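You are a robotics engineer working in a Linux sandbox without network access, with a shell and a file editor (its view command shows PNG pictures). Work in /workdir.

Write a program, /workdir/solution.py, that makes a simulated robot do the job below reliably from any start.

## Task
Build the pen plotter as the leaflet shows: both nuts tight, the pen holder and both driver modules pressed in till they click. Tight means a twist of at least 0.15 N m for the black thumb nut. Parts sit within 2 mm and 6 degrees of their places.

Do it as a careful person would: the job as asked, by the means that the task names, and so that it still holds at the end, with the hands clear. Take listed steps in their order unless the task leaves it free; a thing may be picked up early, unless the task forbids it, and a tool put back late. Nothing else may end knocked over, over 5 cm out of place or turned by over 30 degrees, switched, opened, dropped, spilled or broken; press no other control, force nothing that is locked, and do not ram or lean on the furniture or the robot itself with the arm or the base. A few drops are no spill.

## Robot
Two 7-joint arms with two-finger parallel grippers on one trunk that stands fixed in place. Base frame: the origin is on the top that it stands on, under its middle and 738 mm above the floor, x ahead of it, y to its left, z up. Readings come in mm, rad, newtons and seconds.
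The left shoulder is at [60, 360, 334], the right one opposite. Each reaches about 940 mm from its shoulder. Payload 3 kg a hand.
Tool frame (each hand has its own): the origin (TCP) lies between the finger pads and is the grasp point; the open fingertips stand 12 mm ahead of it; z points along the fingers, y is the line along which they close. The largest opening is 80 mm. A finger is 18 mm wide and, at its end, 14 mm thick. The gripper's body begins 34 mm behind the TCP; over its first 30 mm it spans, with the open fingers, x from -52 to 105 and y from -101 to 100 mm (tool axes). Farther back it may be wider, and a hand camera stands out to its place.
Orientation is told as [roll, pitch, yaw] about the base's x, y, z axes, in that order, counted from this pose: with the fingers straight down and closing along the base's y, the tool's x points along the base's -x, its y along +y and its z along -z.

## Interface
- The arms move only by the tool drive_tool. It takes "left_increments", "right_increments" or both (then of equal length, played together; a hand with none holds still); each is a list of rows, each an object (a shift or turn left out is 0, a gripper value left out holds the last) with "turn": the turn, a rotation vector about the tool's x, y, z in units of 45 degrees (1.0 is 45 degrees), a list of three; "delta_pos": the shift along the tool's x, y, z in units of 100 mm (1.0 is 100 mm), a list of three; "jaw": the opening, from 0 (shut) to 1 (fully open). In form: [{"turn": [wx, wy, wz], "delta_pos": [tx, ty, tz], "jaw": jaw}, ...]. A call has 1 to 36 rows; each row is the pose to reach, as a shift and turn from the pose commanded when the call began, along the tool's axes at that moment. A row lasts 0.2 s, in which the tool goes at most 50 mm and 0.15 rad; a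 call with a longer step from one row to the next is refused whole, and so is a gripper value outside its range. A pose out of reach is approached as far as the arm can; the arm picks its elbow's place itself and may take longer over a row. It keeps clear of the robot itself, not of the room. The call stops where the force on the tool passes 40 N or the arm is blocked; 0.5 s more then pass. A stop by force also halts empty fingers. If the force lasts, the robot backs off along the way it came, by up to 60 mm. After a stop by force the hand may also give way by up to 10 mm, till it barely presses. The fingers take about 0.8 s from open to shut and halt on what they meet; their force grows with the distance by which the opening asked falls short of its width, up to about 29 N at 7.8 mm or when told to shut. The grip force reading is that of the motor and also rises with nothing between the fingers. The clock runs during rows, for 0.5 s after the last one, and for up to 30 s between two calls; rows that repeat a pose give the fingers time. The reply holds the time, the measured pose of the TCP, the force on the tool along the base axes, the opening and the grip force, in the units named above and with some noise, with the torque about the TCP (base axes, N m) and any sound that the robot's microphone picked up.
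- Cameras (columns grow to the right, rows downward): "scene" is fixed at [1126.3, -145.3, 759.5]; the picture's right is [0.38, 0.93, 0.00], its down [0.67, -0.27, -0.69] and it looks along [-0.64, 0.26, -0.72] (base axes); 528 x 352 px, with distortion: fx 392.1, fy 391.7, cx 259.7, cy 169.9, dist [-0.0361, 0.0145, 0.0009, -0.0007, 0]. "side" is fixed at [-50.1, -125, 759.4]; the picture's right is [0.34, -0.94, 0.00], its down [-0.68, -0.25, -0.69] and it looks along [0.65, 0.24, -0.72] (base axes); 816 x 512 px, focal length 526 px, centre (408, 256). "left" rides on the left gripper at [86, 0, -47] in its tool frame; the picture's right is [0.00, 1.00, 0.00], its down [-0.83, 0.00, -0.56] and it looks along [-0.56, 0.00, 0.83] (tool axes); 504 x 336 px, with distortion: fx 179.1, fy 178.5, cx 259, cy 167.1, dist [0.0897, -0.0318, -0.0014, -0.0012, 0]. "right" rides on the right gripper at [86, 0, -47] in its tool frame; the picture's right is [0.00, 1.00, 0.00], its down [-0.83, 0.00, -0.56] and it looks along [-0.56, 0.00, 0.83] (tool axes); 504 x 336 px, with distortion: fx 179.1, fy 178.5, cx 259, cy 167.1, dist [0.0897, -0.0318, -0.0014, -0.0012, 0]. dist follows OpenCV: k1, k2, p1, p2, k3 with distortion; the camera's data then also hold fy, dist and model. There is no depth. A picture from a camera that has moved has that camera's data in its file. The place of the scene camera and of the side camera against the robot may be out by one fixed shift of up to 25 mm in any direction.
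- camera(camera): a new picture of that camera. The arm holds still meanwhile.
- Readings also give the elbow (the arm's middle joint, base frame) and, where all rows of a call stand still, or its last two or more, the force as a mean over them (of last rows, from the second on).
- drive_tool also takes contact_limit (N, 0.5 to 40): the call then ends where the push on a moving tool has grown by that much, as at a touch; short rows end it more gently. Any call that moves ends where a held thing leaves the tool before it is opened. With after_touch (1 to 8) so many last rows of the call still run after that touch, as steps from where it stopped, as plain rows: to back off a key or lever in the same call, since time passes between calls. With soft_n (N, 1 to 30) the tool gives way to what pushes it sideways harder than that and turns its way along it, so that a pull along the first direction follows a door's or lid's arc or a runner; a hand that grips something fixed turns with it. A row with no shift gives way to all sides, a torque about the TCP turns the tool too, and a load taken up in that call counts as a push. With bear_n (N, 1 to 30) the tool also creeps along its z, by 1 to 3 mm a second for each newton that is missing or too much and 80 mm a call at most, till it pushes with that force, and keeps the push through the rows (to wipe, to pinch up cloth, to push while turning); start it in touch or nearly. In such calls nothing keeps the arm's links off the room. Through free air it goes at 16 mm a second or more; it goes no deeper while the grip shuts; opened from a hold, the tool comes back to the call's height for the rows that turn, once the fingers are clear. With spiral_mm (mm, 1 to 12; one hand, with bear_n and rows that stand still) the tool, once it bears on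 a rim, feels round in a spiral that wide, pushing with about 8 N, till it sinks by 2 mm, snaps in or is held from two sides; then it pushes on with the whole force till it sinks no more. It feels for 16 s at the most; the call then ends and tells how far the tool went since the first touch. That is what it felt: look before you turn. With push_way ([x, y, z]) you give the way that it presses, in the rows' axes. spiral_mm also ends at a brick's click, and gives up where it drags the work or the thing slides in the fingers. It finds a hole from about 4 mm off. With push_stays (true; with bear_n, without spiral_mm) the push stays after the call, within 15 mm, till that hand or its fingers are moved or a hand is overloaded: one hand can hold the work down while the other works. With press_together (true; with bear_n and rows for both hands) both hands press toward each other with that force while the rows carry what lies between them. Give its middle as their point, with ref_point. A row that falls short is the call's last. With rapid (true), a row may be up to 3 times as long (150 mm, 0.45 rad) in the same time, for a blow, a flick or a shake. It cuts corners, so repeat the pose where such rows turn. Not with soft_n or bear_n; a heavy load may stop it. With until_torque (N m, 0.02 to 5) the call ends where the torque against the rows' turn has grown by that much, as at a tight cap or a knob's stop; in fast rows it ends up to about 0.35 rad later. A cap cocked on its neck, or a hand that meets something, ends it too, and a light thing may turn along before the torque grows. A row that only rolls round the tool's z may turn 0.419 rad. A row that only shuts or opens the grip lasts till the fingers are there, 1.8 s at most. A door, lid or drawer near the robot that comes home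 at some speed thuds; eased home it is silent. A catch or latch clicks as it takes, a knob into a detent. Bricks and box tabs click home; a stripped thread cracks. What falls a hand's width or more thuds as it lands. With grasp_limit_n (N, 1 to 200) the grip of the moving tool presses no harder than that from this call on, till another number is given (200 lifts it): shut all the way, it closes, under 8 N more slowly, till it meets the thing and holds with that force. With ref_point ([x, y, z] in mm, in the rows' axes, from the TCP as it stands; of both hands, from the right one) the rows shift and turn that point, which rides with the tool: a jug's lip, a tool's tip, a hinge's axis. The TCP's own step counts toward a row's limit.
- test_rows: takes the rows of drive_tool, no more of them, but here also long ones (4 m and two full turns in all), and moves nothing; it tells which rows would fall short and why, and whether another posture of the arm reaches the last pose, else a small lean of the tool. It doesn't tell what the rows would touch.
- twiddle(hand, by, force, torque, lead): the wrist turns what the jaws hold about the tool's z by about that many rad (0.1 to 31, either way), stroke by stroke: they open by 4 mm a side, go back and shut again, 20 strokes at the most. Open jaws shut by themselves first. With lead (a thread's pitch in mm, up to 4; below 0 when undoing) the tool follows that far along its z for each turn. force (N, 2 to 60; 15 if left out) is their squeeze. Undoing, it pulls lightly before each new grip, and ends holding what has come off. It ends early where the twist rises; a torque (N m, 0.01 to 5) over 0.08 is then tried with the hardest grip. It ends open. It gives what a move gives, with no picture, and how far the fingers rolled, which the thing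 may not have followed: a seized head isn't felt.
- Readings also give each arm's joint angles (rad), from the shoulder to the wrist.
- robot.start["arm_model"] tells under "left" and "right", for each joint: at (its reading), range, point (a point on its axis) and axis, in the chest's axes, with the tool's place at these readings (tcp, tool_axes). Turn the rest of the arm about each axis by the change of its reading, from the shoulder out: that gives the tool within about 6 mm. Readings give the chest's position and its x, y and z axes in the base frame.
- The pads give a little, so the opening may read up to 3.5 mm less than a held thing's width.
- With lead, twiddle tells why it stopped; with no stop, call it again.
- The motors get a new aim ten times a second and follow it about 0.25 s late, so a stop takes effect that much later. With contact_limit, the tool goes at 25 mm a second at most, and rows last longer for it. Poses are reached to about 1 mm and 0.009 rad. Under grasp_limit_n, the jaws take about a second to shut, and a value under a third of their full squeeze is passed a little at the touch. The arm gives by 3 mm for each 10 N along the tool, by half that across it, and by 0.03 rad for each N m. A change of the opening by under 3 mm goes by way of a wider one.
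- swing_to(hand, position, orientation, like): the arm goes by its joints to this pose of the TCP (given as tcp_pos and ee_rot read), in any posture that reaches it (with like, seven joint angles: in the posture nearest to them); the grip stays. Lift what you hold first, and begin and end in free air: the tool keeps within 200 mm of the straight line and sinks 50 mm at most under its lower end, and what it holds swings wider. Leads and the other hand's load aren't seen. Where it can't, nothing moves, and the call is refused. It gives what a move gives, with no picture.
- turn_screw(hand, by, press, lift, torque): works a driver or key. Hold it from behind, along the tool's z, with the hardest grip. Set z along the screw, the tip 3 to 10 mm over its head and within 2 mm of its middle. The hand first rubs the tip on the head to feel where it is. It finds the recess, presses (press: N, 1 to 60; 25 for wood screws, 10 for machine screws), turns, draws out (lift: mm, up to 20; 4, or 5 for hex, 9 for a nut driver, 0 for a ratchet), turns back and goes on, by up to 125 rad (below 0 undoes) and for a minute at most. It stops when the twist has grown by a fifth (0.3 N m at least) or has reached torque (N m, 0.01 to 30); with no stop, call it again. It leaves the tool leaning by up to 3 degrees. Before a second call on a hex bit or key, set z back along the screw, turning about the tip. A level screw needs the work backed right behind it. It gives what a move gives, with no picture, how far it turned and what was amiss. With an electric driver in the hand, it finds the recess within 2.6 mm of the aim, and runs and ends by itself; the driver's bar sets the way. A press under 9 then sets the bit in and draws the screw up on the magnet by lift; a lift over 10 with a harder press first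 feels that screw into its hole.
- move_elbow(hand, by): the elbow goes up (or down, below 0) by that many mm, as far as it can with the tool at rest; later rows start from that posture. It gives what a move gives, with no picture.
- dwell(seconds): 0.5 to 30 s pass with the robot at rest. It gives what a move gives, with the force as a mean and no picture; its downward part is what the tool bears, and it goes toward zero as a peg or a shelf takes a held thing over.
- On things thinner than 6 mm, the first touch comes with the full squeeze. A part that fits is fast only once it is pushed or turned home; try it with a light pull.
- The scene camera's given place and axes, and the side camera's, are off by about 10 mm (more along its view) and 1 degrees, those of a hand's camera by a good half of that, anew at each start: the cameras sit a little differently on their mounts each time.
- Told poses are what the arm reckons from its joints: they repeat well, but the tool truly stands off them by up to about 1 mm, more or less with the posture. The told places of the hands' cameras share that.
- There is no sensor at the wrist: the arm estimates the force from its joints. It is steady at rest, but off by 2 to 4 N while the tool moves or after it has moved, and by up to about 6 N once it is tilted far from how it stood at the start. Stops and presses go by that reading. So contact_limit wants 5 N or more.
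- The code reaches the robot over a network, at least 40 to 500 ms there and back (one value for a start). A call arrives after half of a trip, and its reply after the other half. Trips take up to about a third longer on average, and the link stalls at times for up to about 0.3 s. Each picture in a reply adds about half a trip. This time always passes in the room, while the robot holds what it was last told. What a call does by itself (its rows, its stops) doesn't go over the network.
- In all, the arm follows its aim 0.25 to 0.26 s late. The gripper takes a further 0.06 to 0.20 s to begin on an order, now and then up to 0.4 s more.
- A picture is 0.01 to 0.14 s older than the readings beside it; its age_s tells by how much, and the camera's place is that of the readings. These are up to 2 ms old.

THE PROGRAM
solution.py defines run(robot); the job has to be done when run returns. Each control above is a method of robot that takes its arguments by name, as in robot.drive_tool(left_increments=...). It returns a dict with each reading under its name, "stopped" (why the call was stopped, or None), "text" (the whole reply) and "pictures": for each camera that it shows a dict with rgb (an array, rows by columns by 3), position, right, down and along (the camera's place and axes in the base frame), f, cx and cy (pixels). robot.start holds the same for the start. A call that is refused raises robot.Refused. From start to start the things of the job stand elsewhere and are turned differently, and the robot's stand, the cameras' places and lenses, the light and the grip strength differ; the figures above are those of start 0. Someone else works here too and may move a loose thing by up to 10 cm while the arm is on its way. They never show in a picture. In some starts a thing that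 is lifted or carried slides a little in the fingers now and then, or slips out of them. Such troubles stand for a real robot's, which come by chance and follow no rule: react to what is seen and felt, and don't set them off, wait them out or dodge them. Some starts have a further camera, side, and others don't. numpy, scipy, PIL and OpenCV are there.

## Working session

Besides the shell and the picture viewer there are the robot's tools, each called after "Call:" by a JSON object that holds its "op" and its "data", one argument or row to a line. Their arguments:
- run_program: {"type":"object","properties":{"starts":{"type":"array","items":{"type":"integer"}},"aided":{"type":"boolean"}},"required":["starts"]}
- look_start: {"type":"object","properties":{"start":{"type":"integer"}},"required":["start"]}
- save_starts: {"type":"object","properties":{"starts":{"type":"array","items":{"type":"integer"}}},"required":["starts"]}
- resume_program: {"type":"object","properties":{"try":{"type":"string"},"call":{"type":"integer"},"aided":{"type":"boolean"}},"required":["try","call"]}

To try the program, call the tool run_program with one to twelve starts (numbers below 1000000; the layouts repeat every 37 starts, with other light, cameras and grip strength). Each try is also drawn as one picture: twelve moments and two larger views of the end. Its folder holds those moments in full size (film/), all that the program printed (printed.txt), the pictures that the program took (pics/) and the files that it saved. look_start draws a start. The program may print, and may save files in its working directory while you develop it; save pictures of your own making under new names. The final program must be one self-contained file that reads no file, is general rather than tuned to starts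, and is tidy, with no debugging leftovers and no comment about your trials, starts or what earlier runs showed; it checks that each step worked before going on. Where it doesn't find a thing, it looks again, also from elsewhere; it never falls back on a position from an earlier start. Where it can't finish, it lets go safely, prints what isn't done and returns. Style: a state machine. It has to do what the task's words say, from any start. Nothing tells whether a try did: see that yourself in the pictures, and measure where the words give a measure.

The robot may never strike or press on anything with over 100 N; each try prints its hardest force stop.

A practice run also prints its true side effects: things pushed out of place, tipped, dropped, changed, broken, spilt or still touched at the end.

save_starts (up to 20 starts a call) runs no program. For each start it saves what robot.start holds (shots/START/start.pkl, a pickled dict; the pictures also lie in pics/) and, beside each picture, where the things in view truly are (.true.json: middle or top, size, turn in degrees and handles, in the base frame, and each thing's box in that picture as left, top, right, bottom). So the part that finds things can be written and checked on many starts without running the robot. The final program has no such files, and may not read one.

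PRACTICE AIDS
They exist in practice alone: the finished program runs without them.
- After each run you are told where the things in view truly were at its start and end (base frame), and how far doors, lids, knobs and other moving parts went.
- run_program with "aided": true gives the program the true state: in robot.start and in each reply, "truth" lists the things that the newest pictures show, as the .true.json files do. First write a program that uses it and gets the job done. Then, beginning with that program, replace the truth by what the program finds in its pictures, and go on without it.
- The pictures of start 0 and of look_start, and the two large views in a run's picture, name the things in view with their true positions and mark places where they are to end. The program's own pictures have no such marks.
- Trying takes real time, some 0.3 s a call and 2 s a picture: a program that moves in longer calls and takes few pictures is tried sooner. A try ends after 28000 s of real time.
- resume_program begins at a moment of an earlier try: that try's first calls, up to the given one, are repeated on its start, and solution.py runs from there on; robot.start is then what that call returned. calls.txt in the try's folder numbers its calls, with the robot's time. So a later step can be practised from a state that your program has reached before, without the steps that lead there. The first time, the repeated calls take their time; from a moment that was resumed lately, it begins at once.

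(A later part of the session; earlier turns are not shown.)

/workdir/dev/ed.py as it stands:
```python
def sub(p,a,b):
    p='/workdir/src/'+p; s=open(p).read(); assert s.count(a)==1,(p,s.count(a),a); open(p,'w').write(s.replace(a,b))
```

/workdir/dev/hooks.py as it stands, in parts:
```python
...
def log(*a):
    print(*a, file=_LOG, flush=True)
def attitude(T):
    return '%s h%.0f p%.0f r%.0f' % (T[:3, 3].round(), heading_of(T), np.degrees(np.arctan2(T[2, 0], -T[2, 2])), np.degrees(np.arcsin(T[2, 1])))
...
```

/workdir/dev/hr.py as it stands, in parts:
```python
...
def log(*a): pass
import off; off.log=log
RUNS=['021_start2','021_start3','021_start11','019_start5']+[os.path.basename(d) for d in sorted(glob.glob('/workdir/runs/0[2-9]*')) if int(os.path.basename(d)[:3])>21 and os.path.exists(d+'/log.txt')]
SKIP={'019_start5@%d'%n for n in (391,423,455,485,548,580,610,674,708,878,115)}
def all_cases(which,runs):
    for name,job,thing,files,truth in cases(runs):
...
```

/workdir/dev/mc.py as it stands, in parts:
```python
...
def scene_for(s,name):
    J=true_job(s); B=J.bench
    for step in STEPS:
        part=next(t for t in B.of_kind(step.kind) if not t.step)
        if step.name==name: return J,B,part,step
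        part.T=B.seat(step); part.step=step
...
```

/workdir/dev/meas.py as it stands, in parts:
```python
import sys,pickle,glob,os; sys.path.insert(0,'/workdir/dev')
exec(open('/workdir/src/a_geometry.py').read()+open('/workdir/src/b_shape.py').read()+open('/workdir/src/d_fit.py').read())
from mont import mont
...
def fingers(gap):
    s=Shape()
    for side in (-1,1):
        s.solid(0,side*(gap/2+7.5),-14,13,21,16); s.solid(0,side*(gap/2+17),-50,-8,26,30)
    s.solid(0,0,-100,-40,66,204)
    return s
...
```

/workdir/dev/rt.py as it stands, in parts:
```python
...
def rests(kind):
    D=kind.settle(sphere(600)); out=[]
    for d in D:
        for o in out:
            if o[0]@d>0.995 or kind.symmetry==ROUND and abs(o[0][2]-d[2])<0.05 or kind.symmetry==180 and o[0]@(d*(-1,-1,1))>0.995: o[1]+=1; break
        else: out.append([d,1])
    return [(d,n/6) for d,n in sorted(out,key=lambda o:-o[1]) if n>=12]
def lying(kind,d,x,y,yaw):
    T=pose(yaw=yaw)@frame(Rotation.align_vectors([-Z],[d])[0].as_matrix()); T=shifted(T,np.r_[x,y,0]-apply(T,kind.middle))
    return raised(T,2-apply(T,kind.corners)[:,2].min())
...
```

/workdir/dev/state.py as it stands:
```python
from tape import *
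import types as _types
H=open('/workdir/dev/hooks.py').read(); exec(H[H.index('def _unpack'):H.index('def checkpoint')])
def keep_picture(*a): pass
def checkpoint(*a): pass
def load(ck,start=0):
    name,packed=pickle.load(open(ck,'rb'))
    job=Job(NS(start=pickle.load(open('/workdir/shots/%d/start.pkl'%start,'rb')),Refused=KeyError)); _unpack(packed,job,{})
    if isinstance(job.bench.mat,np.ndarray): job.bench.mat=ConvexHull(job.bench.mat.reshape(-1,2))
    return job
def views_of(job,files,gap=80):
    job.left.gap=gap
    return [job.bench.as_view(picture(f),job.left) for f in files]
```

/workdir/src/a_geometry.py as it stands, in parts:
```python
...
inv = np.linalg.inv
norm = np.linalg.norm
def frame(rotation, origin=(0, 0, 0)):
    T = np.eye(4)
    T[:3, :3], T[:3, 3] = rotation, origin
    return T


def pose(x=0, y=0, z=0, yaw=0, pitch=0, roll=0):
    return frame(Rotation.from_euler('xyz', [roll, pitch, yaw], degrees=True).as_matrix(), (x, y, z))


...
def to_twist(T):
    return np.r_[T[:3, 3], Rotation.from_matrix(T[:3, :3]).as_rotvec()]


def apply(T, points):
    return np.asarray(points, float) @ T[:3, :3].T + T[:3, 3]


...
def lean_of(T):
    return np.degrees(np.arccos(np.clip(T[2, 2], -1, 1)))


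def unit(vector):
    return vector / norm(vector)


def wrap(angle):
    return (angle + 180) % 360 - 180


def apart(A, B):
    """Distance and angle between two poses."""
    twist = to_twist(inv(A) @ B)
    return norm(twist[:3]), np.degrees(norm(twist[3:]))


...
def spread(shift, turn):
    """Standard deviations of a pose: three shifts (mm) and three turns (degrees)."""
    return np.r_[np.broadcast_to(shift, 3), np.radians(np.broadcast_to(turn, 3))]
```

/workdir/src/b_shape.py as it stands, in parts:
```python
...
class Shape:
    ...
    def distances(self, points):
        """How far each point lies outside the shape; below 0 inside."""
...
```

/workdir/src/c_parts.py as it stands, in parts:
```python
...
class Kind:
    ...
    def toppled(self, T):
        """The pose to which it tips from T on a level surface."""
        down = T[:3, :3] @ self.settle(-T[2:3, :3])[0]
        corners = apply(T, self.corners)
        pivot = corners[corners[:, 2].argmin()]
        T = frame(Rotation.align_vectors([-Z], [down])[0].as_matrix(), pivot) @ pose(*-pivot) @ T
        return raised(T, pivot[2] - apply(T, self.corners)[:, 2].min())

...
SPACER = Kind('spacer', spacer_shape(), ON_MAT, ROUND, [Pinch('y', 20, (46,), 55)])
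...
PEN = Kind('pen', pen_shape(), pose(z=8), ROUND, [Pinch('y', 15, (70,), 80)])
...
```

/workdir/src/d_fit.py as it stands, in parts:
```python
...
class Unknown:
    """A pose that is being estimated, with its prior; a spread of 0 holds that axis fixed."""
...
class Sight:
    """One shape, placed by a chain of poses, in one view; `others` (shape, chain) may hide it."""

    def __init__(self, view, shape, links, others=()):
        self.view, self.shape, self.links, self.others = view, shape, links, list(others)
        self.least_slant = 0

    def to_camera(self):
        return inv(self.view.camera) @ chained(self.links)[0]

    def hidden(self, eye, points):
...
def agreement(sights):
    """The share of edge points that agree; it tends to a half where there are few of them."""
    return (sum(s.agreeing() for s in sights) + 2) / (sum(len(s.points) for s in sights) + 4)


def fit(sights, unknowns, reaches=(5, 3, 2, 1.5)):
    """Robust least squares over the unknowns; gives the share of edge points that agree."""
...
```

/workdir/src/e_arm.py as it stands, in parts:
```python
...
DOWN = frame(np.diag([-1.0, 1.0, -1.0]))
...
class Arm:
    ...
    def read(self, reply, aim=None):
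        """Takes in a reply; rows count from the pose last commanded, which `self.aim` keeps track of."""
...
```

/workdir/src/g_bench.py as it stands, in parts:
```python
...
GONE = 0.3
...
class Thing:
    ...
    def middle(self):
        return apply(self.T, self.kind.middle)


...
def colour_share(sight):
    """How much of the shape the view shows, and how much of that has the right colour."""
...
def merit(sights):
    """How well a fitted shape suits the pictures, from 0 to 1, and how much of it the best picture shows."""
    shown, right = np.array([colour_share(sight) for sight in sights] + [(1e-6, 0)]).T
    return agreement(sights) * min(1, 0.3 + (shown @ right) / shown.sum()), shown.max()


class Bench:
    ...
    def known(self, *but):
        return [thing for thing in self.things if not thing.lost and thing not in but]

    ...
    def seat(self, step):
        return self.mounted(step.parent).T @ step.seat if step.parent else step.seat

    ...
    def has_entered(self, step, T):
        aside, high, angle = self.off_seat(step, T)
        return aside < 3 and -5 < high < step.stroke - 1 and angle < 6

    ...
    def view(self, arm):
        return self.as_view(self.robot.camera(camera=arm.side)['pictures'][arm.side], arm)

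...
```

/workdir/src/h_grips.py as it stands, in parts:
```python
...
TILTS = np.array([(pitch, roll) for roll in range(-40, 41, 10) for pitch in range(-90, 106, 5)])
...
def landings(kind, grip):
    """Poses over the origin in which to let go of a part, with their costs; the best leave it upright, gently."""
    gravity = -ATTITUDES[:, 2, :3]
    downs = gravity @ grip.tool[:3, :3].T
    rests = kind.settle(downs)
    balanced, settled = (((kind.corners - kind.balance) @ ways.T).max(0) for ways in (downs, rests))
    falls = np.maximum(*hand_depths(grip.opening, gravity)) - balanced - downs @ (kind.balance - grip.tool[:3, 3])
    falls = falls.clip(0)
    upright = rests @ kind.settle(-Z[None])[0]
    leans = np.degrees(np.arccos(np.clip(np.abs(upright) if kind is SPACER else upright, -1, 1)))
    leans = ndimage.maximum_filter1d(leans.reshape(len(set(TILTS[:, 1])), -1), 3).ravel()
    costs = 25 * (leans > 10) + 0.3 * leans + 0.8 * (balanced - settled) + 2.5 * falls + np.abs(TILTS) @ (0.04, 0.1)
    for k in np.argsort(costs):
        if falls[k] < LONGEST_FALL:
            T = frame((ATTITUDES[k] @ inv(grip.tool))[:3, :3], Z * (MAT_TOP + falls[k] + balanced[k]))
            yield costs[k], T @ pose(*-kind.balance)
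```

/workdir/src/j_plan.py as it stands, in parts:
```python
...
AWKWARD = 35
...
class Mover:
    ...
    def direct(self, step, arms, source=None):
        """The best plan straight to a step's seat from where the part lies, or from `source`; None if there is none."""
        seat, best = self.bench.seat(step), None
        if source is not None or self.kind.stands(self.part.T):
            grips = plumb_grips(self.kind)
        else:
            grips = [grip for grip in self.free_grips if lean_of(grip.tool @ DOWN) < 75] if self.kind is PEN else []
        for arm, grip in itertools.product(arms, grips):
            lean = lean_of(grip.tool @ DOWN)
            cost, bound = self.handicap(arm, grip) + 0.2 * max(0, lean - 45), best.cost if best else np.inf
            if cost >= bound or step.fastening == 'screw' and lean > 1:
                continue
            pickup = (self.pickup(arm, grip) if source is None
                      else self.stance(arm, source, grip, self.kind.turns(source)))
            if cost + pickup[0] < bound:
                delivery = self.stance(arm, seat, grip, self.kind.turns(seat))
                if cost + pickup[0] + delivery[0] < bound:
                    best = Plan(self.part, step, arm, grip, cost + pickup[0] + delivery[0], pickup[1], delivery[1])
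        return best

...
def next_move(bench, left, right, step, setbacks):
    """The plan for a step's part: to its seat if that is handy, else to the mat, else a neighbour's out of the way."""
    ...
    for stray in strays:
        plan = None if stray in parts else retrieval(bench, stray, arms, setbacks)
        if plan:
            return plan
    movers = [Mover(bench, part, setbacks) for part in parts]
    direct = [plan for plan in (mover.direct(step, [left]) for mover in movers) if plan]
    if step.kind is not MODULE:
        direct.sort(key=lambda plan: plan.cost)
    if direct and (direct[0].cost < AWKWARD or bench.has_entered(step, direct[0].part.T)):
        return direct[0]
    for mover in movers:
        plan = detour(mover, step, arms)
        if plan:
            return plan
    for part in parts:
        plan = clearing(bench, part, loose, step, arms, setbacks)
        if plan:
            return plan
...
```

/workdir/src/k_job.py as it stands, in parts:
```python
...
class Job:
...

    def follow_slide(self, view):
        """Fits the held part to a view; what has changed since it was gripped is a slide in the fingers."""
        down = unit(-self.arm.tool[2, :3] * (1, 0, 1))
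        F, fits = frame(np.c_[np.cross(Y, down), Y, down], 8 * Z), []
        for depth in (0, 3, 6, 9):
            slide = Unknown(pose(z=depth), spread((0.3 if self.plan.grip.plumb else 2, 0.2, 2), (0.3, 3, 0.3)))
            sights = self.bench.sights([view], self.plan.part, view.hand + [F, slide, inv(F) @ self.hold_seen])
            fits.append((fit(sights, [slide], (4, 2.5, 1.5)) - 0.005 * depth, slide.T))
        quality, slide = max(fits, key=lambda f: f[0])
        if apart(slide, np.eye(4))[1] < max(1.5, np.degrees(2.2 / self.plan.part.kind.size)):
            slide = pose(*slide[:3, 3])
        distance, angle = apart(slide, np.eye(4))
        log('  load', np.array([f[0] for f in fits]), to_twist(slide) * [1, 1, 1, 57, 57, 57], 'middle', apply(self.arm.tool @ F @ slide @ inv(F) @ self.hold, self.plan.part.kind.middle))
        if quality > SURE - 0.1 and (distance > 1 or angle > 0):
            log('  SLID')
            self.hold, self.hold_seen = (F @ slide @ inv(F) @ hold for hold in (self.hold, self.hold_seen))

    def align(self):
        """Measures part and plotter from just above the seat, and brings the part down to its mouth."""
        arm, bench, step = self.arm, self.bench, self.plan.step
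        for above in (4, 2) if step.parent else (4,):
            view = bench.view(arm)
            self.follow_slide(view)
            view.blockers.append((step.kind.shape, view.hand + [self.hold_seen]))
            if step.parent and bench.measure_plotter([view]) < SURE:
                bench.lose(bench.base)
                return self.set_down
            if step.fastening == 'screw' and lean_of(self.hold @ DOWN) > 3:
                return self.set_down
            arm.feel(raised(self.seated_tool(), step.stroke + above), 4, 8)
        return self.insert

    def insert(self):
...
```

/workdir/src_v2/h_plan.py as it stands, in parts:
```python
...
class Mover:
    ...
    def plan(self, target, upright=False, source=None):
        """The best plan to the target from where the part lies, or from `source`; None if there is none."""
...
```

```bash
cd /workdir; python3 - <<'E'
import re
p='/workdir/src/k_job.py'; s=open(p).read()
a=s.index('    def follow_slide'); b=s.index('    def align(self)')
s=s[:a]+'''    def follow_slide(self, view):
        """Fits the held part to a view; what has changed since it was gripped is a slide in the fingers."""
        def tried(start, shift, tilt, reaches):
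            slide = Unknown(start, spread((0.3 if plumb else shift, 0, shift), (0, tilt, 0)))
            sights = self.bench.sights([view], self.plan.part, view.hand + [pads, slide, inv(pads) @ self.hold_seen])
            for sight in sights:
                sight.least_slant = SLANT
            fit(sights, [slide], reaches)
            return QUAL(sights) - 0.005 * norm(slide.T[:3, 3]) - B1 * bool(shift) - B2 * bool(tilt), slide.T

        plumb, pads = self.plan.grip.plumb, pose(z=8, pitch=np.degrees(np.arctan2(*-self.arm.tool[2, :3:2])))
        at_first = apply(inv(frame(pads[:3, :3])) @ self.hold, -self.origin[2, :3]) - apply(inv(frame(pads[:3, :3])) @ self.hold, 0 * Z)
        ways = [Z] if plumb else [unit((Z + k * (at_first - Z)) * (1, 0, 1)) for k in (0, 0.33, 0.67, 1)]
        fits = [tried(pose(*depth * way), 2, 0, (4, 2.5, 1.5)) for way in ways for depth in range(0, 16, 3)]
        best = max(fits, key=lambda f: f[0])[1]
        fits += [tried(np.eye(4), 0, 0, (1.5,)), tried(best, 2, 4, (4, 2.5, 1.5))]
        quality, slide = max(fits, key=lambda f: f[0])
        log('  load', np.array([f[0] for f in fits]), to_twist(slide) * [1, 1, 1, 57, 57, 57], 'middle', apply(self.arm.tool @ pads @ slide @ inv(pads) @ self.hold, self.plan.part.kind.middle))
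        if quality > MINQ and sum(apart(slide, np.eye(4))) > 1:
            log('  SLID')
            self.hold, self.hold_seen = (pads @ slide @ inv(pads) @ hold for hold in (self.hold, self.hold_seen))

'''+s[b:]
open(p,'w').write(s)
p='/workdir/dev/fs.py'; s=open(p).read()
s=s.replace("NM={","import off\noff.SLANT,off.B1,off.B2,off.MINQ=[float(os.environ.get(k,d)) for k,d in (('SL',0.2),('B1',0.05),('B2',0.1),('MQ',0.35))]\noff.QUAL={'a':agreement,'m':lambda s:merit(s)[0],'c':lambda s:agreement(s)+0.5*colour_share(s[0])[1]-0.4 if s else 0}[os.environ.get('Q','a')]\nNM={")
open(p,'w').write(s)
E
sed -n 1,94p src/a_geometry.py | grep -n -A6 "^def pose\|^def spread"; cd dev; export OMP_NUM_THREADS=1 OPENBLAS_NUM_THREADS=1; (timeout 400 python3 fs.py 019 020 021 022 > /tmp/a.txt &  Q=c timeout 400 python3 fs.py 019 020 021 022 > /tmp/c.txt; wait); cat /tmp/a.txt; tail -2 /tmp/c.txt
```

```text
27:def pose(x=0, y=0, z=0, yaw=0, pitch=0, roll=0):
28-    return frame(Rotation.from_euler('xyz', [roll, pitch, yaw], degrees=True).as_matrix(), (x, y, z))
29-
30-
31-def from_twist(twist):
32-    """The pose of a shift (mm) followed by a rotation vector (rad)."""
33-    return frame(Rotation.from_rotvec(twist[3:]).as_matrix(), twist[:3])
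--
90:def spread(shift, turn):
91-    """Standard deviations of a pose: three shifts (mm) and three turns (degrees)."""
92-    return np.r_[np.broadcast_to(shift, 3), np.radians(np.broadcast_to(turn, 3))]
93-
94-
019_start1 389 module free fake 0.0 true [0. 0. 0.] est [ 0.7  0.4 -5.4] ang 0.0 BAD
019_start1 389 module free fake 2.3 true [ 0.1  0.1 -2.3] est [-0.2 -0.1 -6.2] ang 0.0 BAD
019_start1 440 module free fake 3.8 true [ 0.1 -0.  -3.8] est [ 0.7 -0.4 -5.1] ang 0.0 
019_start5 190 motor free fake 0.0 true [ 0.7 -1.8  3.1] est [ 0.3 -0.5  1.5] ang 0.0 
019_start5 190 motor free fake 7.0 true [ 0.9 -2.2 -3.9] est [ 0.5 -0.8 -5.4] ang 0.0 
019_start5 279 module plumb fake 0.0 true [0. 0. 0.] est [ 0.   0.  -6.6] ang 0.0 BAD
019_start5 279 module plumb fake 5.5 true [ 0.  -0.  -5.5] est [  0.1   0.  -12.1] ang 0.0 BAD
019_start5 357 module free fake 10.5 true [ 0.   4.1 -9.7] est [ 0.   6.  -8.4] ang 0.0 
019_start5 418 module free fake 0.0 true [0. 0. 0.] est [  2.3   1.3 -14.8] ang 0.0 BAD
019_start5 418 module free fake 5.4 true [ 1.7  1.  -5.1] est [ 5.1  2.9 -6.8] ang 0.0 BAD
019_start5 450 module free fake 0.0 true [0. 0. 0.] est [-0.1 -0.  -9.7] ang 0.0 BAD
019_start5 450 module free fake 10.4 true [ 2.8  1.7 -9.8] est [0. 0. 0.] ang 0.0 BAD
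019_start5 480 module free fake 0.0 true [0. 0. 0.] est [  1.9   1.1 -15.8] ang 0.0 BAD
019_start5 480 module free fake 10.3 true [  0.1   0.  -10.3] est [ 2.3  1.3 -5.4] ang 0.0 BAD
019_start5 512 module free fake 9.7 true [ 2.4  4.1 -8.5] est [ 3.1  5.3 -7.5] ang 0.0 
019_start5 543 module free fake 0.0 true [0. 0. 0.] est [ 0.  0. -5.] ang 0.0 BAD
019_start5 543 module free fake 2.9 true [ 0.9  0.5 -2.7] est [ 1.1  0.7 -7.8] ang 0.0 BAD
019_start5 575 module free fake 0.0 true [0. 0. 0.] est [-0.2 -0.1 -2.3] ang 0.0 
019_start5 575 module free fake 9.3 true [ 0.8  0.5 -9.3] est [ 1.   0.6 -2.5] ang 0.0 BAD
019_start5 605 module free fake 0.0 true [0. 0. 0.] est [  4.5   2.6 -11.1] ang 0.0 BAD
019_start5 605 module free fake 9.1 true [ 0.9  0.5 -9.1] est [0. 0. 0.] ang 0.0 BAD
019_start5 636 module free fake 0.0 true [0. 0. 0.] est [ 6.  10.2 -3.4] ang 0.0 BAD
019_start5 668 module free fake 1.9 true [ 0.4  0.3 -1.8] est [ 1.5  0.9 -8.3] ang 0.0 BAD
019_start5 703 module free fake 1.8 true [ 0.   0.  -1.8] est [0. 0. 0.] ang 0.0 
019_start5 767 module plumb fake 0.0 true [0. 0. 0.] est [ 0.1 -0.  -7.3] ang 0.0 BAD
019_start5 767 module plumb fake 2.1 true [ 0.  -0.  -2.1] est [ 0.1 -0.  -6.2] ang 0.0 BAD
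020_start18 113 module plumb fake 0.0 true [0. 0. 0.] est [ 0.  -0.  -2.2] ang 0.0 
020_start18 113 module plumb fake 1.6 true [ 0.   0.  -1.6] est [ 0.   0.  -3.7] ang 0.0 
020_start18 133 module plumb fake 0.0 true [0. 0. 0.] est [-0.1  0.  -8.1] ang 0.0 BAD
020_start18 133 module plumb fake 7.7 true [-0.   0.  -7.7] est [ -0.1   0.  -15.7] ang 0.0 BAD
020_start18 253 nut plumb fake 0.0 true [0. 0. 0.] est [ 0.2 -0.  -1. ] ang 3.0 
020_start18 253 nut plumb fake 11.0 true [  0.   0. -11.] est [-0.2  0.1 -9.2] ang 0.0 
020_start18 268 nut plumb fake 0.0 true [0. 0. 0.] est [ 0.1 -0.   0.2] ang 2.2 
020_start5 104 module plumb fake 0.0 true [0. 0. 0.] est [ 0.   0.  -9.5] ang 0.0 BAD
020_start5 104 module plumb fake 10.8 true [  0.    0.  -10.8] est [  0.1  -0.  -15. ] ang 0.0 BAD
020_start5 145 spacer plumb fake 7.0 true [ -0.1  -0.6 -19.1] est [0. 0. 0.] ang 0.0 BAD
020_start8 116 module plumb fake 0.0 true [0. 0. 0.] est [ 0.   0.  -6.5] ang 0.0 BAD
020_start8 116 module plumb fake 2.4 true [ 0.   0.  -2.4] est [ 0.   0.  -8.9] ang 0.0 BAD
021_start2 130 module plumb fake 0.0 true [0. 0. 0.] est [-0.   0.  -6.5] ang 0.0 BAD
021_start2 356 motor plumb fake 0.0 true [0. 0. 0.] est [-0.  -0.  -6.2] ang 0.0 BAD
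021_start2 356 motor plumb fake 8.1 true [ 0.  -0.  -8.1] est [0. 0. 0.] ang 0.0 BAD
021_start3 72 motor free fake 0.0 true [0. 0. 0.] est [-0.1 -0.1  1.7] ang 0.0 
021_start3 72 motor free fake 2.2 true [-0.6 -1.  -1.9] est [-0.7 -1.1  0.5] ang 0.0 
021_start3 235 module plumb fake 0.0 true [0. 0. 0.] est [-0.   0.  -3.7] ang 0.0 BAD
021_start3 235 module plumb fake 9.3 true [-0.  -0.  -9.3] est [ -0.  -0. -13.] ang 0.0 BAD
021_start3 274 spacer plumb fake 7.0 true [-0.  0. -7.] est [ 0.3 -0.1 -8.2] ang 0.0 
021_start3 364 nut plumb fake 8.4 true [-0.   0.  -8.4] est [-0.7  0.2 -6.2] ang 2.3 
021_start3 409 nut plumb fake 0.0 true [0. 0. 0.] est [ 0.1 -0.   0.2] ang 2.3 
021_start3 409 nut plumb fake 6.4 true [ 0.  -0.  -6.4] est [ 0.3 -0.1 -6.4] ang 2.1 
022_start3 789 pen free fake 3.1 true [ 0.  -3.1 -0.2] est [ 0.  -5.1 -0.2] ang 0.0 
022_start3 909 pen free fake 0.0 true [-1.1 -1.2  2.9] est [ 0.7  1.3 -0.9] ang 0.0 BAD
022_start3 909 pen free fake 9.9 true [-1.1 -1.2 -7. ] est [-0.2 -0.3 -7. ] ang 0.0 
0 140 mean err [1.07 0.06] >1.2: 20 >2.5: 16 ang>2 3
1 140 mean err [1.14 0.07] >1.2: 28 >2.5: 16 ang>2 2
0 140 mean err [0.5  0.06] >1.2: 13 >2.5: 9 ang>2 3
1 140 mean err [0.86 0.07] >1.2: 26 >2.5: 13 ang>2 2
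```

```bash
cd /workdir; sed -i 's/sight.least_slant = SLANT/sight.least_slant = SLANT * (self.plan.part.kind.symmetry == ROUND)/' src/k_job.py; cd dev; export OMP_NUM_THREADS=1 OPENBLAS_NUM_THREADS=1; (timeout 400 python3 fs.py 019 020 021 022 > /tmp/a.txt &  Q=c timeout 400 python3 fs.py 019 020 021 022 > /tmp/c.txt; wait); cat /tmp/c.txt; tail -2 /tmp/a.txt
```

```text
019_start1 389 module free fake 0.0 true [0. 0. 0.] est [ 0.2  0.1 -5.2] ang 0.0 BAD
019_start1 389 module free fake 2.3 true [ 0.1  0.1 -2.3] est [-0.8 -0.4 -5.9] ang 0.0 BAD
019_start1 440 module free fake 3.8 true [ 0.1 -0.  -3.8] est [0. 0. 0.] ang 0.0 BAD
019_start5 190 motor free fake 0.0 true [ 0.7 -1.8  3.1] est [0. 0. 0.] ang 0.0 BAD
019_start5 190 motor free fake 7.0 true [ 0.9 -2.2 -3.9] est [0. 0. 0.] ang 0.0 BAD
019_start5 418 module free fake 0.0 true [0. 0. 0.] est [ 0.7  0.4 -1.1] ang 0.0 
019_start5 418 module free fake 5.4 true [ 1.7  1.  -5.1] est [ 2.8  1.6 -6.3] ang 0.0 
020_start18 113 module plumb fake 1.6 true [ 0.   0.  -1.6] est [ 0.   0.  -3.6] ang 0.0 
020_start18 253 nut plumb fake 0.0 true [0. 0. 0.] est [ 0.2 -0.  -1. ] ang 3.0 
020_start18 253 nut plumb fake 11.0 true [  0.   0. -11.] est [-0.2  0.1 -9.2] ang 0.0 
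020_start18 268 nut plumb fake 0.0 true [0. 0. 0.] est [ 0.1 -0.   0.2] ang 2.2 
020_start5 145 spacer plumb fake 7.0 true [ -0.1  -0.6 -19.1] est [-0.   0.  -6.6] ang 0.0 BAD
021_start2 356 motor plumb fake 8.1 true [ 0.  -0.  -8.1] est [ 0.  -0.  -6.5] ang 0.0 
021_start3 72 motor free fake 0.0 true [0. 0. 0.] est [-0.1 -0.1  2.7] ang 0.0 BAD
021_start3 72 motor free fake 2.2 true [-0.6 -1.  -1.9] est [-0.7 -1.1  0.9] ang 0.0 BAD
021_start3 274 spacer plumb fake 7.0 true [-0.  0. -7.] est [ 0.3 -0.1 -8.2] ang 0.0 
021_start3 364 nut plumb fake 8.4 true [-0.   0.  -8.4] est [-0.7  0.2 -6.2] ang 2.3 
021_start3 409 nut plumb fake 0.0 true [0. 0. 0.] est [ 0.1 -0.   0.2] ang 2.3 
021_start3 409 nut plumb fake 6.4 true [ 0.  -0.  -6.4] est [ 0.3 -0.1 -6.4] ang 2.1 
022_start3 789 pen free fake 3.1 true [ 0.  -3.1 -0.2] est [ 0.  -5.1 -0.2] ang 0.0 
022_start3 909 pen free fake 0.0 true [-1.1 -1.2  2.9] est [ 0.7  1.3 -0.9] ang 0.0 BAD
022_start3 909 pen free fake 9.9 true [-1.1 -1.2 -7. ] est [-0.2 -0.3 -7. ] ang 0.0 
0 140 mean err [0.17 0.06] >1.2: 5 >2.5: 4 ang>2 3
1 140 mean err [0.52 0.06] >1.2: 13 >2.5: 5 ang>2 2
0 140 mean err [0.12 0.06] >1.2: 3 >2.5: 3 ang>2 3
1 140 mean err [0.55 0.06] >1.2: 13 >2.5: 4 ang>2 2
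```

```bash
cd /workdir; sed -i 's/SLANT \* (self.plan.part.kind.symmetry == ROUND)/SLANT * (self.plan.part.kind in (PEN, SPACER))/' src/k_job.py; cd dev; export OMP_NUM_THREADS=1 OPENBLAS_NUM_THREADS=1; (B2=0.15 timeout 400 python3 fs.py 019 020 021 022 > /tmp/a.txt &  B1=0.08 B2=0.18 timeout 400 python3 fs.py 019 020 021 022 > /tmp/c.txt; wait); cat /tmp/a.txt; tail -2 /tmp/c.txt; timeout 100 python3 fs.py 022 -v | grep -A1 load | cut -c1-220 | head -40
```

```text
019_start1 389 module free fake 2.3 true [ 0.1  0.1 -2.3] est [-0.8 -0.4 -5.9] ang 0.0 BAD
019_start1 440 module free fake 3.8 true [ 0.1 -0.  -3.8] est [0. 0. 0.] ang 0.0 BAD
019_start5 190 motor free fake 0.0 true [ 0.7 -1.8  3.1] est [0. 0. 0.] ang 0.0 BAD
019_start5 190 motor free fake 7.0 true [ 0.9 -2.2 -3.9] est [-0.1  0.1 -5.9] ang 0.0 BAD
019_start5 418 module free fake 5.4 true [ 1.7  1.  -5.1] est [ 2.8  1.6 -6.3] ang 0.0 
020_start18 113 module plumb fake 1.6 true [ 0.   0.  -1.6] est [0. 0. 0.] ang 0.0 
020_start18 253 nut plumb fake 11.0 true [  0.   0. -11.] est [-0.2  0.1 -9.2] ang 0.0 
020_start5 145 spacer plumb fake 7.0 true [ -0.1  -0.6 -19.1] est [0. 0. 0.] ang 0.0 BAD
021_start2 356 motor plumb fake 8.1 true [ 0.  -0.  -8.1] est [ 0.  -0.  -6.5] ang 0.0 
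021_start3 72 motor free fake 0.0 true [0. 0. 0.] est [-0.1 -0.1  2.7] ang 0.0 BAD
021_start3 72 motor free fake 2.2 true [-0.6 -1.  -1.9] est [-0.7 -1.1  0.5] ang 0.0 
021_start3 274 spacer plumb fake 7.0 true [-0.  0. -7.] est [ 0.3 -0.1 -8.2] ang 0.0 
021_start3 364 nut plumb fake 8.4 true [-0.   0.  -8.4] est [-0.4  0.1 -7.2] ang 0.0 
021_start3 409 nut plumb fake 6.4 true [ 0.  -0.  -6.4] est [ 0.3 -0.1 -6.4] ang 2.1 
022_start3 789 pen free fake 3.1 true [ 0.  -3.1 -0.2] est [ 0.  -5.1 -0.2] ang 0.0 
022_start3 909 pen free fake 0.0 true [-1.1 -1.2  2.9] est [ 0.7  1.3 -0.9] ang 0.0 BAD
022_start3 909 pen free fake 9.9 true [-1.1 -1.2 -7. ] est [-0.2 -0.3 -7. ] ang 0.0 
0 140 mean err [0.1 0. ] >1.2: 3 >2.5: 3 ang>2 0
1 140 mean err [0.54 0.02] >1.2: 13 >2.5: 4 ang>2 1
0 140 mean err [0.1 0. ] >1.2: 3 >2.5: 3 ang>2 0
1 140 mean err [0.55 0.02] >1.2: 14 >2.5: 4 ang>2 1
  load [0.72 0.71 0.53 0.47 0.02 0.17 0.72 0.71 0.53 0.47 0.05 0.17 0.72 0.71 0.53 0.07 0.02 0.23 0.72 0.71 0.56 0.07 0.02 0.23 0.77 0.65] [-0. -0. -0.  0. -0.  0.] middle [380.13  -0.36  25.28]
  gripped 0.90 [ 0.95  0.62 -1.09 -0.08  1.67 -0.73]
  load [0.08 0.33 0.68 0.65 0.6  0.44 0.08 0.33 0.65 0.65 0.6  0.44 0.08 0.33 0.68 0.65 0.6  0.44 0.08 0.33 0.68 0.65 0.6  0.44 0.17 0.61] [ 0.15 -0.    7.11  0.   -0.    0.  ] middle [379.98  -0.37  25.73]
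  SLID
--
  load [ 0.86  0.71  0.19  0.18 -0.02  0.14  0.86  0.71  0.22  0.31  0.05  0.02  0.86  0.81  0.67  0.67  0.57  0.47  0.86  0.83  0.85  0.56  0.51  0.54  0.91  0.76] [-0.  0. -0. -0. -0. -0.] middle [517.5  125.68 179.66]
  gripped 0.98 [ 0.01  0.15  0.36  0.01  1.06 -0.18]
  load [0.83 0.3  0.28 0.09 0.13 0.17 0.83 0.7  0.13 0.13 0.11 0.02 0.83 0.83 0.7  0.66 0.54 0.56 0.83 0.85 0.85 0.57 0.52 0.5  0.72 0.75] [-2.41 -0.    0.25 -0.    0.   -0.  ] middle [517.74 124.94 179.65]
  SLID
--
  load [ 0.9   0.71  0.66  0.53  0.51  0.41  0.9   0.9   0.86  0.21  0.25  0.04  0.9   0.9   0.31 -0.04 -0.03 -0.07  0.9   0.9   0.03  0.02  0.   -0.05  0.95  0.8 ] [ 0. -0. -0. -0. -0.  0.] middle [516.64 125.21 180.1 ]
  gripped 0.95 [ 0.67  0.33 -2.34 -0.04 -1.51  0.1 ]
  load [ 0.09  0.05  0.15  0.09  0.12  0.16  0.09  0.2   0.36  0.65  0.66  0.54  0.09  0.52  0.86  0.86  0.35 -0.04  0.09  0.81  0.67  0.03 -0.   -0.04  0.13  0.76] [ 4.65 -0.    5.33  0.   -0.    0.  ] middle [516.64 12
  SLID
--
  load [ 0.86  0.88  0.65  0.6   0.58  0.43  0.86  0.86  0.81  0.79  0.38  0.3   0.86  0.86  0.21  0.23  0.13 -0.09  0.86  0.86  0.26  0.15 -0.06 -0.04  0.76  0.77] [ 0.39  0.    1.12  0.   -0.    0.  ] middle [517.87 12
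  SLID
--
  load [ 0.54  0.52  0.61  0.8   0.81  0.64  0.54  0.54  0.57  0.57  0.61  0.21  0.54  0.52  0.21  0.15 -0.06 -0.08  0.54  0.49  0.18 -0.05 -0.02 -0.07  0.46  0.71] [ 0.4  0.  11.4  0.  -0.   0. ] middle [517.88 126.34 1
  SLID
--
  load [0.85 0.88 0.41 0.07 0.06 0.04 0.85 0.88 0.41 0.07 0.06 0.04 0.85 0.88 0.41 0.1  0.06 0.04 0.85 0.88 0.38 0.07 0.06 0.04 0.9  0.78] [ 0. -0.  0.  0. -0. -0.] middle [420.65 -19.79  24.2 ]
  gripped 0.91 [ 2.41  0.35 -2.12 -0.04  0.78  0.55]
  load [0.32 0.38 0.02 0.8  0.8  0.33 0.32 0.38 0.02 0.8  0.8  0.36 0.32 0.38 0.02 0.8  0.8  0.36 0.32 0.38 0.02 0.8  0.84 0.36 0.19 0.73] [-0.16  0.    9.95  0.   -0.    0.  ] middle [420.83 -19.79  23.9 ]
  SLID
--
  load [0.9  0.63 0.31 0.02 0.04 0.09 0.9  0.62 0.24 0.45 0.04 0.09 0.9  0.9  0.68 0.65 0.65 0.47 0.9  0.9  0.9  0.58 0.53 0.54 0.91 0.8 ] [-0.  0.  0. -0. -0. -0.] middle [517.06 126.59 180.14]
  gripped 0.98 [ 0.13  0.25  0.16 -0.13  0.71  0.24]
  load [ 0.89  0.89  0.15  0.24  0.01 -0.    0.89  0.89  0.58  0.23  0.1   0.08  0.89  0.89  0.88  0.64  0.63  0.63  0.89  0.89  0.88  0.86  0.54  0.52  0.48  0.79] [-2.78  0.    2.22 -0.   -0.    0.  ] middle [517.25 12
  SLID
--
  load [ 0.88  0.43  0.16 -0.03  0.04  0.06  0.88  0.62  0.03  0.23  0.01 -0.    0.88  0.88  0.61  0.58  0.59  0.35  0.88  0.88  0.9   0.58  0.51  0.52  0.93  0.75] [-0. -0.  0.  0. -0.  0.] middle [379.8   -6.4   66.58]
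  gripped 0.98 [ 0.13  0.25  0.16 -0.13  0.71  0.24]
  load [ 0.5   0.86  0.86  0.38  0.2  -0.01  0.5   0.86  0.86  0.56  0.37  0.4   0.5   0.82  0.88  0.81  0.52  0.31  0.5   0.28  0.85  0.64  0.53  0.52  0.29  0.74] [-1.87 -0.    4.39  0.    0.    0.  ] middle [379.8   -
  SLID
--
  load [0.82 0.49 0.49 0.45 0.31 0.24 0.82 0.49 0.49 0.45 0.31 0.24 0.82 0.49 0.49 0.45 0.34 0.24 0.82 0.49 0.49 0.48 0.34 0.27 0.69 0.66] [ 0.06  0.    0.51  0.   -0.    0.  ] middle [379.22   0.11  23.75]
  gripped 0.75 [ 0.51 -0.03 -0.51 -0.01  2.39  1.18]
  load [0.57 0.81 0.51 0.5  0.41 0.29 0.57 0.81 0.51 0.51 0.44 0.27 0.57 0.81 0.51 0.54 0.46 0.24 0.57 0.81 0.51 0.51 0.44 0.27 0.44 0.65] [ 0.06  0.    3.21  0.   -0.    0.  ] middle [379.23   0.1   23.73]
  SLID
```

```bash
cd /workdir; python3 - <<'E'
import sys; sys.path.insert(0,'/workdir/dev')
from ed import sub
p='/workdir/src/k_job.py'; s=open(p).read()
a=s.index('    def follow_slide'); b=s.index('    def align(self)')
s=s[:a]+'''    def follow_slide(self, view):
        """Fits the held part to a view; what has changed since it was gripped is a slide in the fingers."""
        part, plumb = self.plan.part, self.plan.grip.plumb
        now, at_first = (np.degrees(np.arctan2(*-tool[2, ::2])) for tool in (self.arm.tool, self.origin @ inv(self.hold)))
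        pads = pose(z=8, pitch=now)

        def tried(start, shift, tilt, doubt, reaches=(4, 2.5, 1.5)):
            slide = Unknown(start, spread((min(shift, 0.3) if plumb else shift, 0, shift), (0, tilt, 0)))
            sights = self.bench.sights([view], part, view.hand + [pads, slide, inv(pads) @ self.hold_seen])
            for sight in sights:
                sight.least_slant = 0.2 if part.kind in (PEN, SPACER) else 0
            return fit(sights, [slide], reaches) - 0.005 * norm(slide.T[:3, 3]) - doubt, slide.T

        ways = [pose(pitch=turn)[:3, 2] for turn in np.linspace(0, wrap(at_first - now), 1 if plumb else 4)]
        fits = [tried(pose(*depth * way), 2, 0, 0.05) for way in ways for depth in range(0, 16, 3)]
        fits += [tried(max(fits, key=lambda f: f[0])[1], 2, 4, 0.22), tried(np.eye(4), 0, 0, 0, (1.5,))]
        quality, slide = max(fits, key=lambda f: f[0])
        log('  load %.2f %.2f' % (quality, fits[-1][0]), to_twist(slide) * [1, 1, 1, 57, 57, 57], 'middle', apply(self.arm.tool @ pads @ slide @ inv(pads) @ self.hold, part.kind.middle))
        if quality > GONE + 0.05 and sum(apart(slide, np.eye(4))) > 1:
            log('  SLID')
            self.hold, self.hold_seen = (pads @ slide @ inv(pads) @ hold for hold in (self.hold, self.hold_seen))

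'''+s[b:]
open(p,'w').write(s)
sub('d_fit.py','''    """One shape, placed by a chain of poses, in one view; `others` (shape, chain) may hide it."""''',
'''    """One shape, placed by a chain of poses, in one view; `others` (shape, chain) may hide it.
    Edges that slant from the picture's columns by less than `least_slant` are left out."""''')
sub('j_plan.py','''            grips = [grip for grip in self.free_grips if lean_of(grip.tool @ DOWN) < 75] if self.kind is PEN else []
''','''            grips = [grip for grip in (self.free_grips if self.kind is PEN else [])
                     if lean_of(grip.tool @ DOWN) < 75 and grip.tool[2, 3] > step.stroke]
''')
sub('j_plan.py','''    if direct and (direct[0].cost < AWKWARD or bench.has_entered(step, direct[0].part.T)):
''','''    if direct and (direct[0].cost < AWKWARD or step.kind is PEN or bench.has_entered(step, direct[0].part.T)):
''')
sub('h_grips.py','''    leans = ndimage.maximum_filter1d(leans.reshape(len(set(TILTS[:, 1])), -1), 3).ravel()
''','''    leans = ndimage.maximum_filter1d(leans.reshape(len(set(TILTS[:, 1])), -1), 3).ravel() * (kind is not PEN)
''')
E
cd dev; export OMP_NUM_THREADS=1 OPENBLAS_NUM_THREADS=1; timeout 400 python3 fs.py 019 020 021 022 | tail -2; cat mc2.py | head -60
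```

```text
0 140 mean err [0.1 0. ] >1.2: 3 >2.5: 3 ang>2 0
1 140 mean err [0.53 0.02] >1.2: 12 >2.5: 4 ang>2 1
from mc import *
name=sys.argv[1]
for k in map(int,sys.argv[2:]):
    J,B,part,step,c=sample(name,k); line='%s %d(%.0f,%.0f l%.0f):'%(name,k,c[0],c[1],lean_of(part.T)); sb=[]
    for n in range(3):
        t0=time.time(); p=retrieval(B,part,[J.left,J.right],sb)
        if p is None: line+=' NONE %.0fs'%(time.time()-t0); break
        a=''.join(attitude(part.T@p.grip.tool).split()[-2:])
        if p.step.name!='drag': line+=' %s%s c%.0f %s %.0fs'%('R-'*(p.arm.side=='right'),'grip' if p.grip.play==PLAY else 'fine',p.cost,a,time.time()-t0); break
        line+=' %sdrag%s %s %.0fs'%('R-'*(p.arm.side=='right'),(inv(B.base.T)[:3,:3]@(p.step.seat-part.T)[:3,3])[:2].round(),a,time.time()-t0)
        sb.append(p); part.T=p.step.seat; c=apply(inv(B.base.T),apply(part.T,part.kind.balance))
        if not (abs(c[0])<104 and abs(c[1])<83):
            T=raised(part.T,2-apply(part.T,part.kind.corners)[:,2].min())
            if BASE.shape.distances(apply(inv(B.base.T),apply(T,part.kind.cloud))).min()>0: part.T=T
    print(line,flush=True)
```

```bash
cd /workdir/dev; cat mc.py | head -50
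```

```text
# mc.py N kinds... : share of resting places on the plotter from which a part can be taken
from rt import *
def scene_for(s,name):
    J=true_job(s); B=J.bench
    for step in STEPS:
        part=next(t for t in B.of_kind(step.kind) if not t.step)
        if step.name==name: return J,B,part,step
        part.T=B.seat(step); part.step=step
def sample(name,k):
    rng=np.random.default_rng([k,len(name)]); s=int(rng.integers(37)); J,B,part,step=scene_for(s,name); kind=part.kind
    R=rests(kind); p=np.array([r[1] for r in R])**1.5
    while True:
        d=R[rng.choice(len(R),p=p/p.sum())][0]; xy=apply(B.base.T,(rng.uniform(-135,135),rng.uniform(-110,110),0))
        T=lying(kind,d,xy[0],xy[1],rng.uniform(0,360)); c=apply(inv(B.base.T),apply(T,kind.balance))
        if abs(c[0])<104 and abs(c[1])<83: T=raised(T,16)
        P=apply(T,kind.cloud)+0.5*Z
        if min(t.kind.shape.distances(apply(inv(t.T),P)).min() for t in B.known(part))>0: break
    part.T=T; return J,B,part,step,c
if __name__=='__main__':
  for name in sys.argv[2:]:
    out=[]; t0=time.time()
    for k in range(int(sys.argv[1])):
        J,B,part,step,c=sample(name,k); m=Mover(B,part,[])
        grips=m.free_grips+(plumb_grips(part.kind) if part.kind.stands(part.T) else [])
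        ok=any(m.pickup(a,g)[0]<np.inf for a in (J.left,J.right) for g in grips)
        if not ok: out.append('%d(%.0f,%.0f l%.0f)'%(k,c[0],c[1],lean_of(part.T)))
    print(name,'stuck %d/%s'%(len(out),sys.argv[1]),' '.join(out),'%.0fs'%(time.time()-t0),flush=True)
```

```bash
cd /workdir/dev; cat > mp.py <<'E'
# mp.py from to : chains of plans for a pen lying anywhere
from mc import *
for k in range(int(sys.argv[1]),int(sys.argv[2])):
    rng=np.random.default_rng([k,7]); s=int(rng.integers(37)); J,B,part,step=scene_for(s,'pen'); kind=PEN; R=rests(kind); p=np.array([r[1] for r in R])**1.5
    while True:
        T=lying(kind,R[rng.choice(len(R),p=p/p.sum())][0],rng.uniform(330,850),rng.uniform(-80,330),rng.uniform(0,360)); P=apply(T,kind.cloud)+0.5*Z
        if min(t.kind.shape.distances(apply(inv(t.T),P)).min() for t in B.known(part))>0: break
    part.T=T; sb=[]; t0=time.time(); line='%d s%d'%(k,s)
    for n in range(5):
        line+=' | %s dir%.0f'%(part.middle[:2].round(),np.degrees(np.arctan2(part.T[1,2],part.T[0,2])))
        p=next_move(B,J.left,J.right,step,sb)
        if p is None: line+=' NONE'; break
        line+=' %s%s c%.0f'%('R-'*(p.arm.side=='right'),p.step.name,p.cost)
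        if p.step.parent: line+=' '+''.join(attitude(part.T@p.grip.tool).split()[-3:-1])+'->'+''.join(attitude(B.seat(step)@pose(yaw=p.target_turn)@p.grip.tool).split()[-3:-1]); break
        sb.append(p); part.T=kind.toppled(p.step.seat)
    print(line,'%.0fs'%(time.time()-t0),flush=True)
E
export OMP_NUM_THREADS=1 OPENBLAS_NUM_THREADS=1; (timeout 280 python3 mp.py 0 16 > /tmp/a.txt & timeout 280 python3 mp.py 16 32 > /tmp/c.txt; wait); cat /tmp/a.txt /tmp/c.txt
```

```text
0 s29 | [394. 139.] dir85 landing c3 | [340.  80.] dir150 pen c27 h150p30->h-64p-57 8s
1 s28 | [665.  61.] dir-125 landing c8 | [380. -20.] dir180 pen c24 h180p45->h-79p-42 18s
2 s24 | [801.  67.] dir19 landing c4 | [660. -40.] dir0 landing c2 | [660. -40.] dir-0 landing c6 | [660. -20.] dir30 pen c32 h-150p-25->h11p62 10s
3 s19 | [710. 269.] dir-157 landing c7 | [660. -20.] dir-150 pen c21 h30p-25->h11p62 10s
4 s31 | [437. -39.] dir-76 pen c16 h-76p45->h-79p-42 7s
5 s11 | [365. 268.] dir-166 landing c6 | [380.  80.] dir120 pen c25 h-60p-25->h-64p62 4s
6 s29 | [458.   8.] dir-172 pen c17 h-172p45->h-64p-42 7s
7 s2 | [505. -69.] dir35 pen c15 h35p45->h-64p-42 10s
8 s27 | [416.  18.] dir-94 pen c16 h-94p45->h-64p-42 7s
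9 s18 | [446. 244.] dir145 drag c0 | [448. 229.] dir145 R-drag c0 | [389. 220.] dir145 R-drag c0 | [320. 209.] dir145 landing c2 | [320.  20.] dir150 pen c30 h150p30->h-49p-57 76s
10 s11 | [422. 318.] dir22 R-drag c0 | [363. 280.] dir22 landing c4 | [380.  80.] dir-30 pen c19 h-30p45->h-64p-42 28s
11 s26 | [494. -64.] dir105 pen c22 h-75p-15->h-79p72 2s
12 s10 | [411. -71.] dir-97 pen c16 h-97p45->h-64p-42 7s
13 s24 | [751.  11.] dir-178 pen c15 h2p-15->h-79p72 4s
14 s2 | [742.  76.] dir4 landing c5 | [660. -20.] dir30 pen c22 h-150p-25->h-64p62 6s
15 s22 | [407.  -3.] dir21 pen c18 h-159p-15->h-79p72 4s
16 s4 | [359. 124.] dir8 landing c2 | [320.  20.] dir0 pen c24 h180p-15->h-79p72 8s
17 s7 | [389. 244.] dir-60 landing c3 | [360.  60.] dir-30 pen c19 h-30p45->h-64p-42 10s
18 s12 | [335. 188.] dir37 landing c5 | [360.  20.] dir30 pen c21 h30p30->h-49p-57 9s
19 s3 | [382. 154.] dir-62 R-landing c8 | [300. 140.] dir-90 pen c16 h-90p45->h-64p-42 12s
20 s6 | [700.   5.] dir81 pen c16 h-99p-15->h-79p72 6s
21 s33 | [670. 303.] dir47 NONE 14s
22 s31 | [817.  14.] dir30 landing c7 | [380.   0.] dir120 landing c6 | [378.  -0.] dir120 landing c4 | [380.   0.] dir120 landing c1 | [380.   0.] dir120 landing c1 11s
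23 s4 | [715. 306.] dir-45 pen c24 h-45p15->h-109p-72 4s
24 s24 | [560. 242.] dir163 NONE 30s
25 s18 | [584. -38.] dir-53 pen c18 h127p-15->h-79p72 4s
26 s21 | [741.  58.] dir-80 landing c5 | [640. -40.] dir0 pen c20 h0p15->h-79p-72 6s
27 s22 | [485. -13.] dir-52 pen c16 h-52p30->h-64p-57 7s
28 s6 | [817. 328.] dir-172 pen c17 h8p-15->h-79p72 4s
29 s28 | [633. -62.] dir-14 landing c3 | [620. -60.] dir0 pen c23 h-180p-15->h-79p72 7s
30 s21 | [477. -38.] dir-3 pen c15 h-3p45->h-79p-42 6s
31 s5 | [620. -80.] dir-25 landing c4 | [620.   0.] dir-30 pen c23 h150p-15->h-64p72 5s
```

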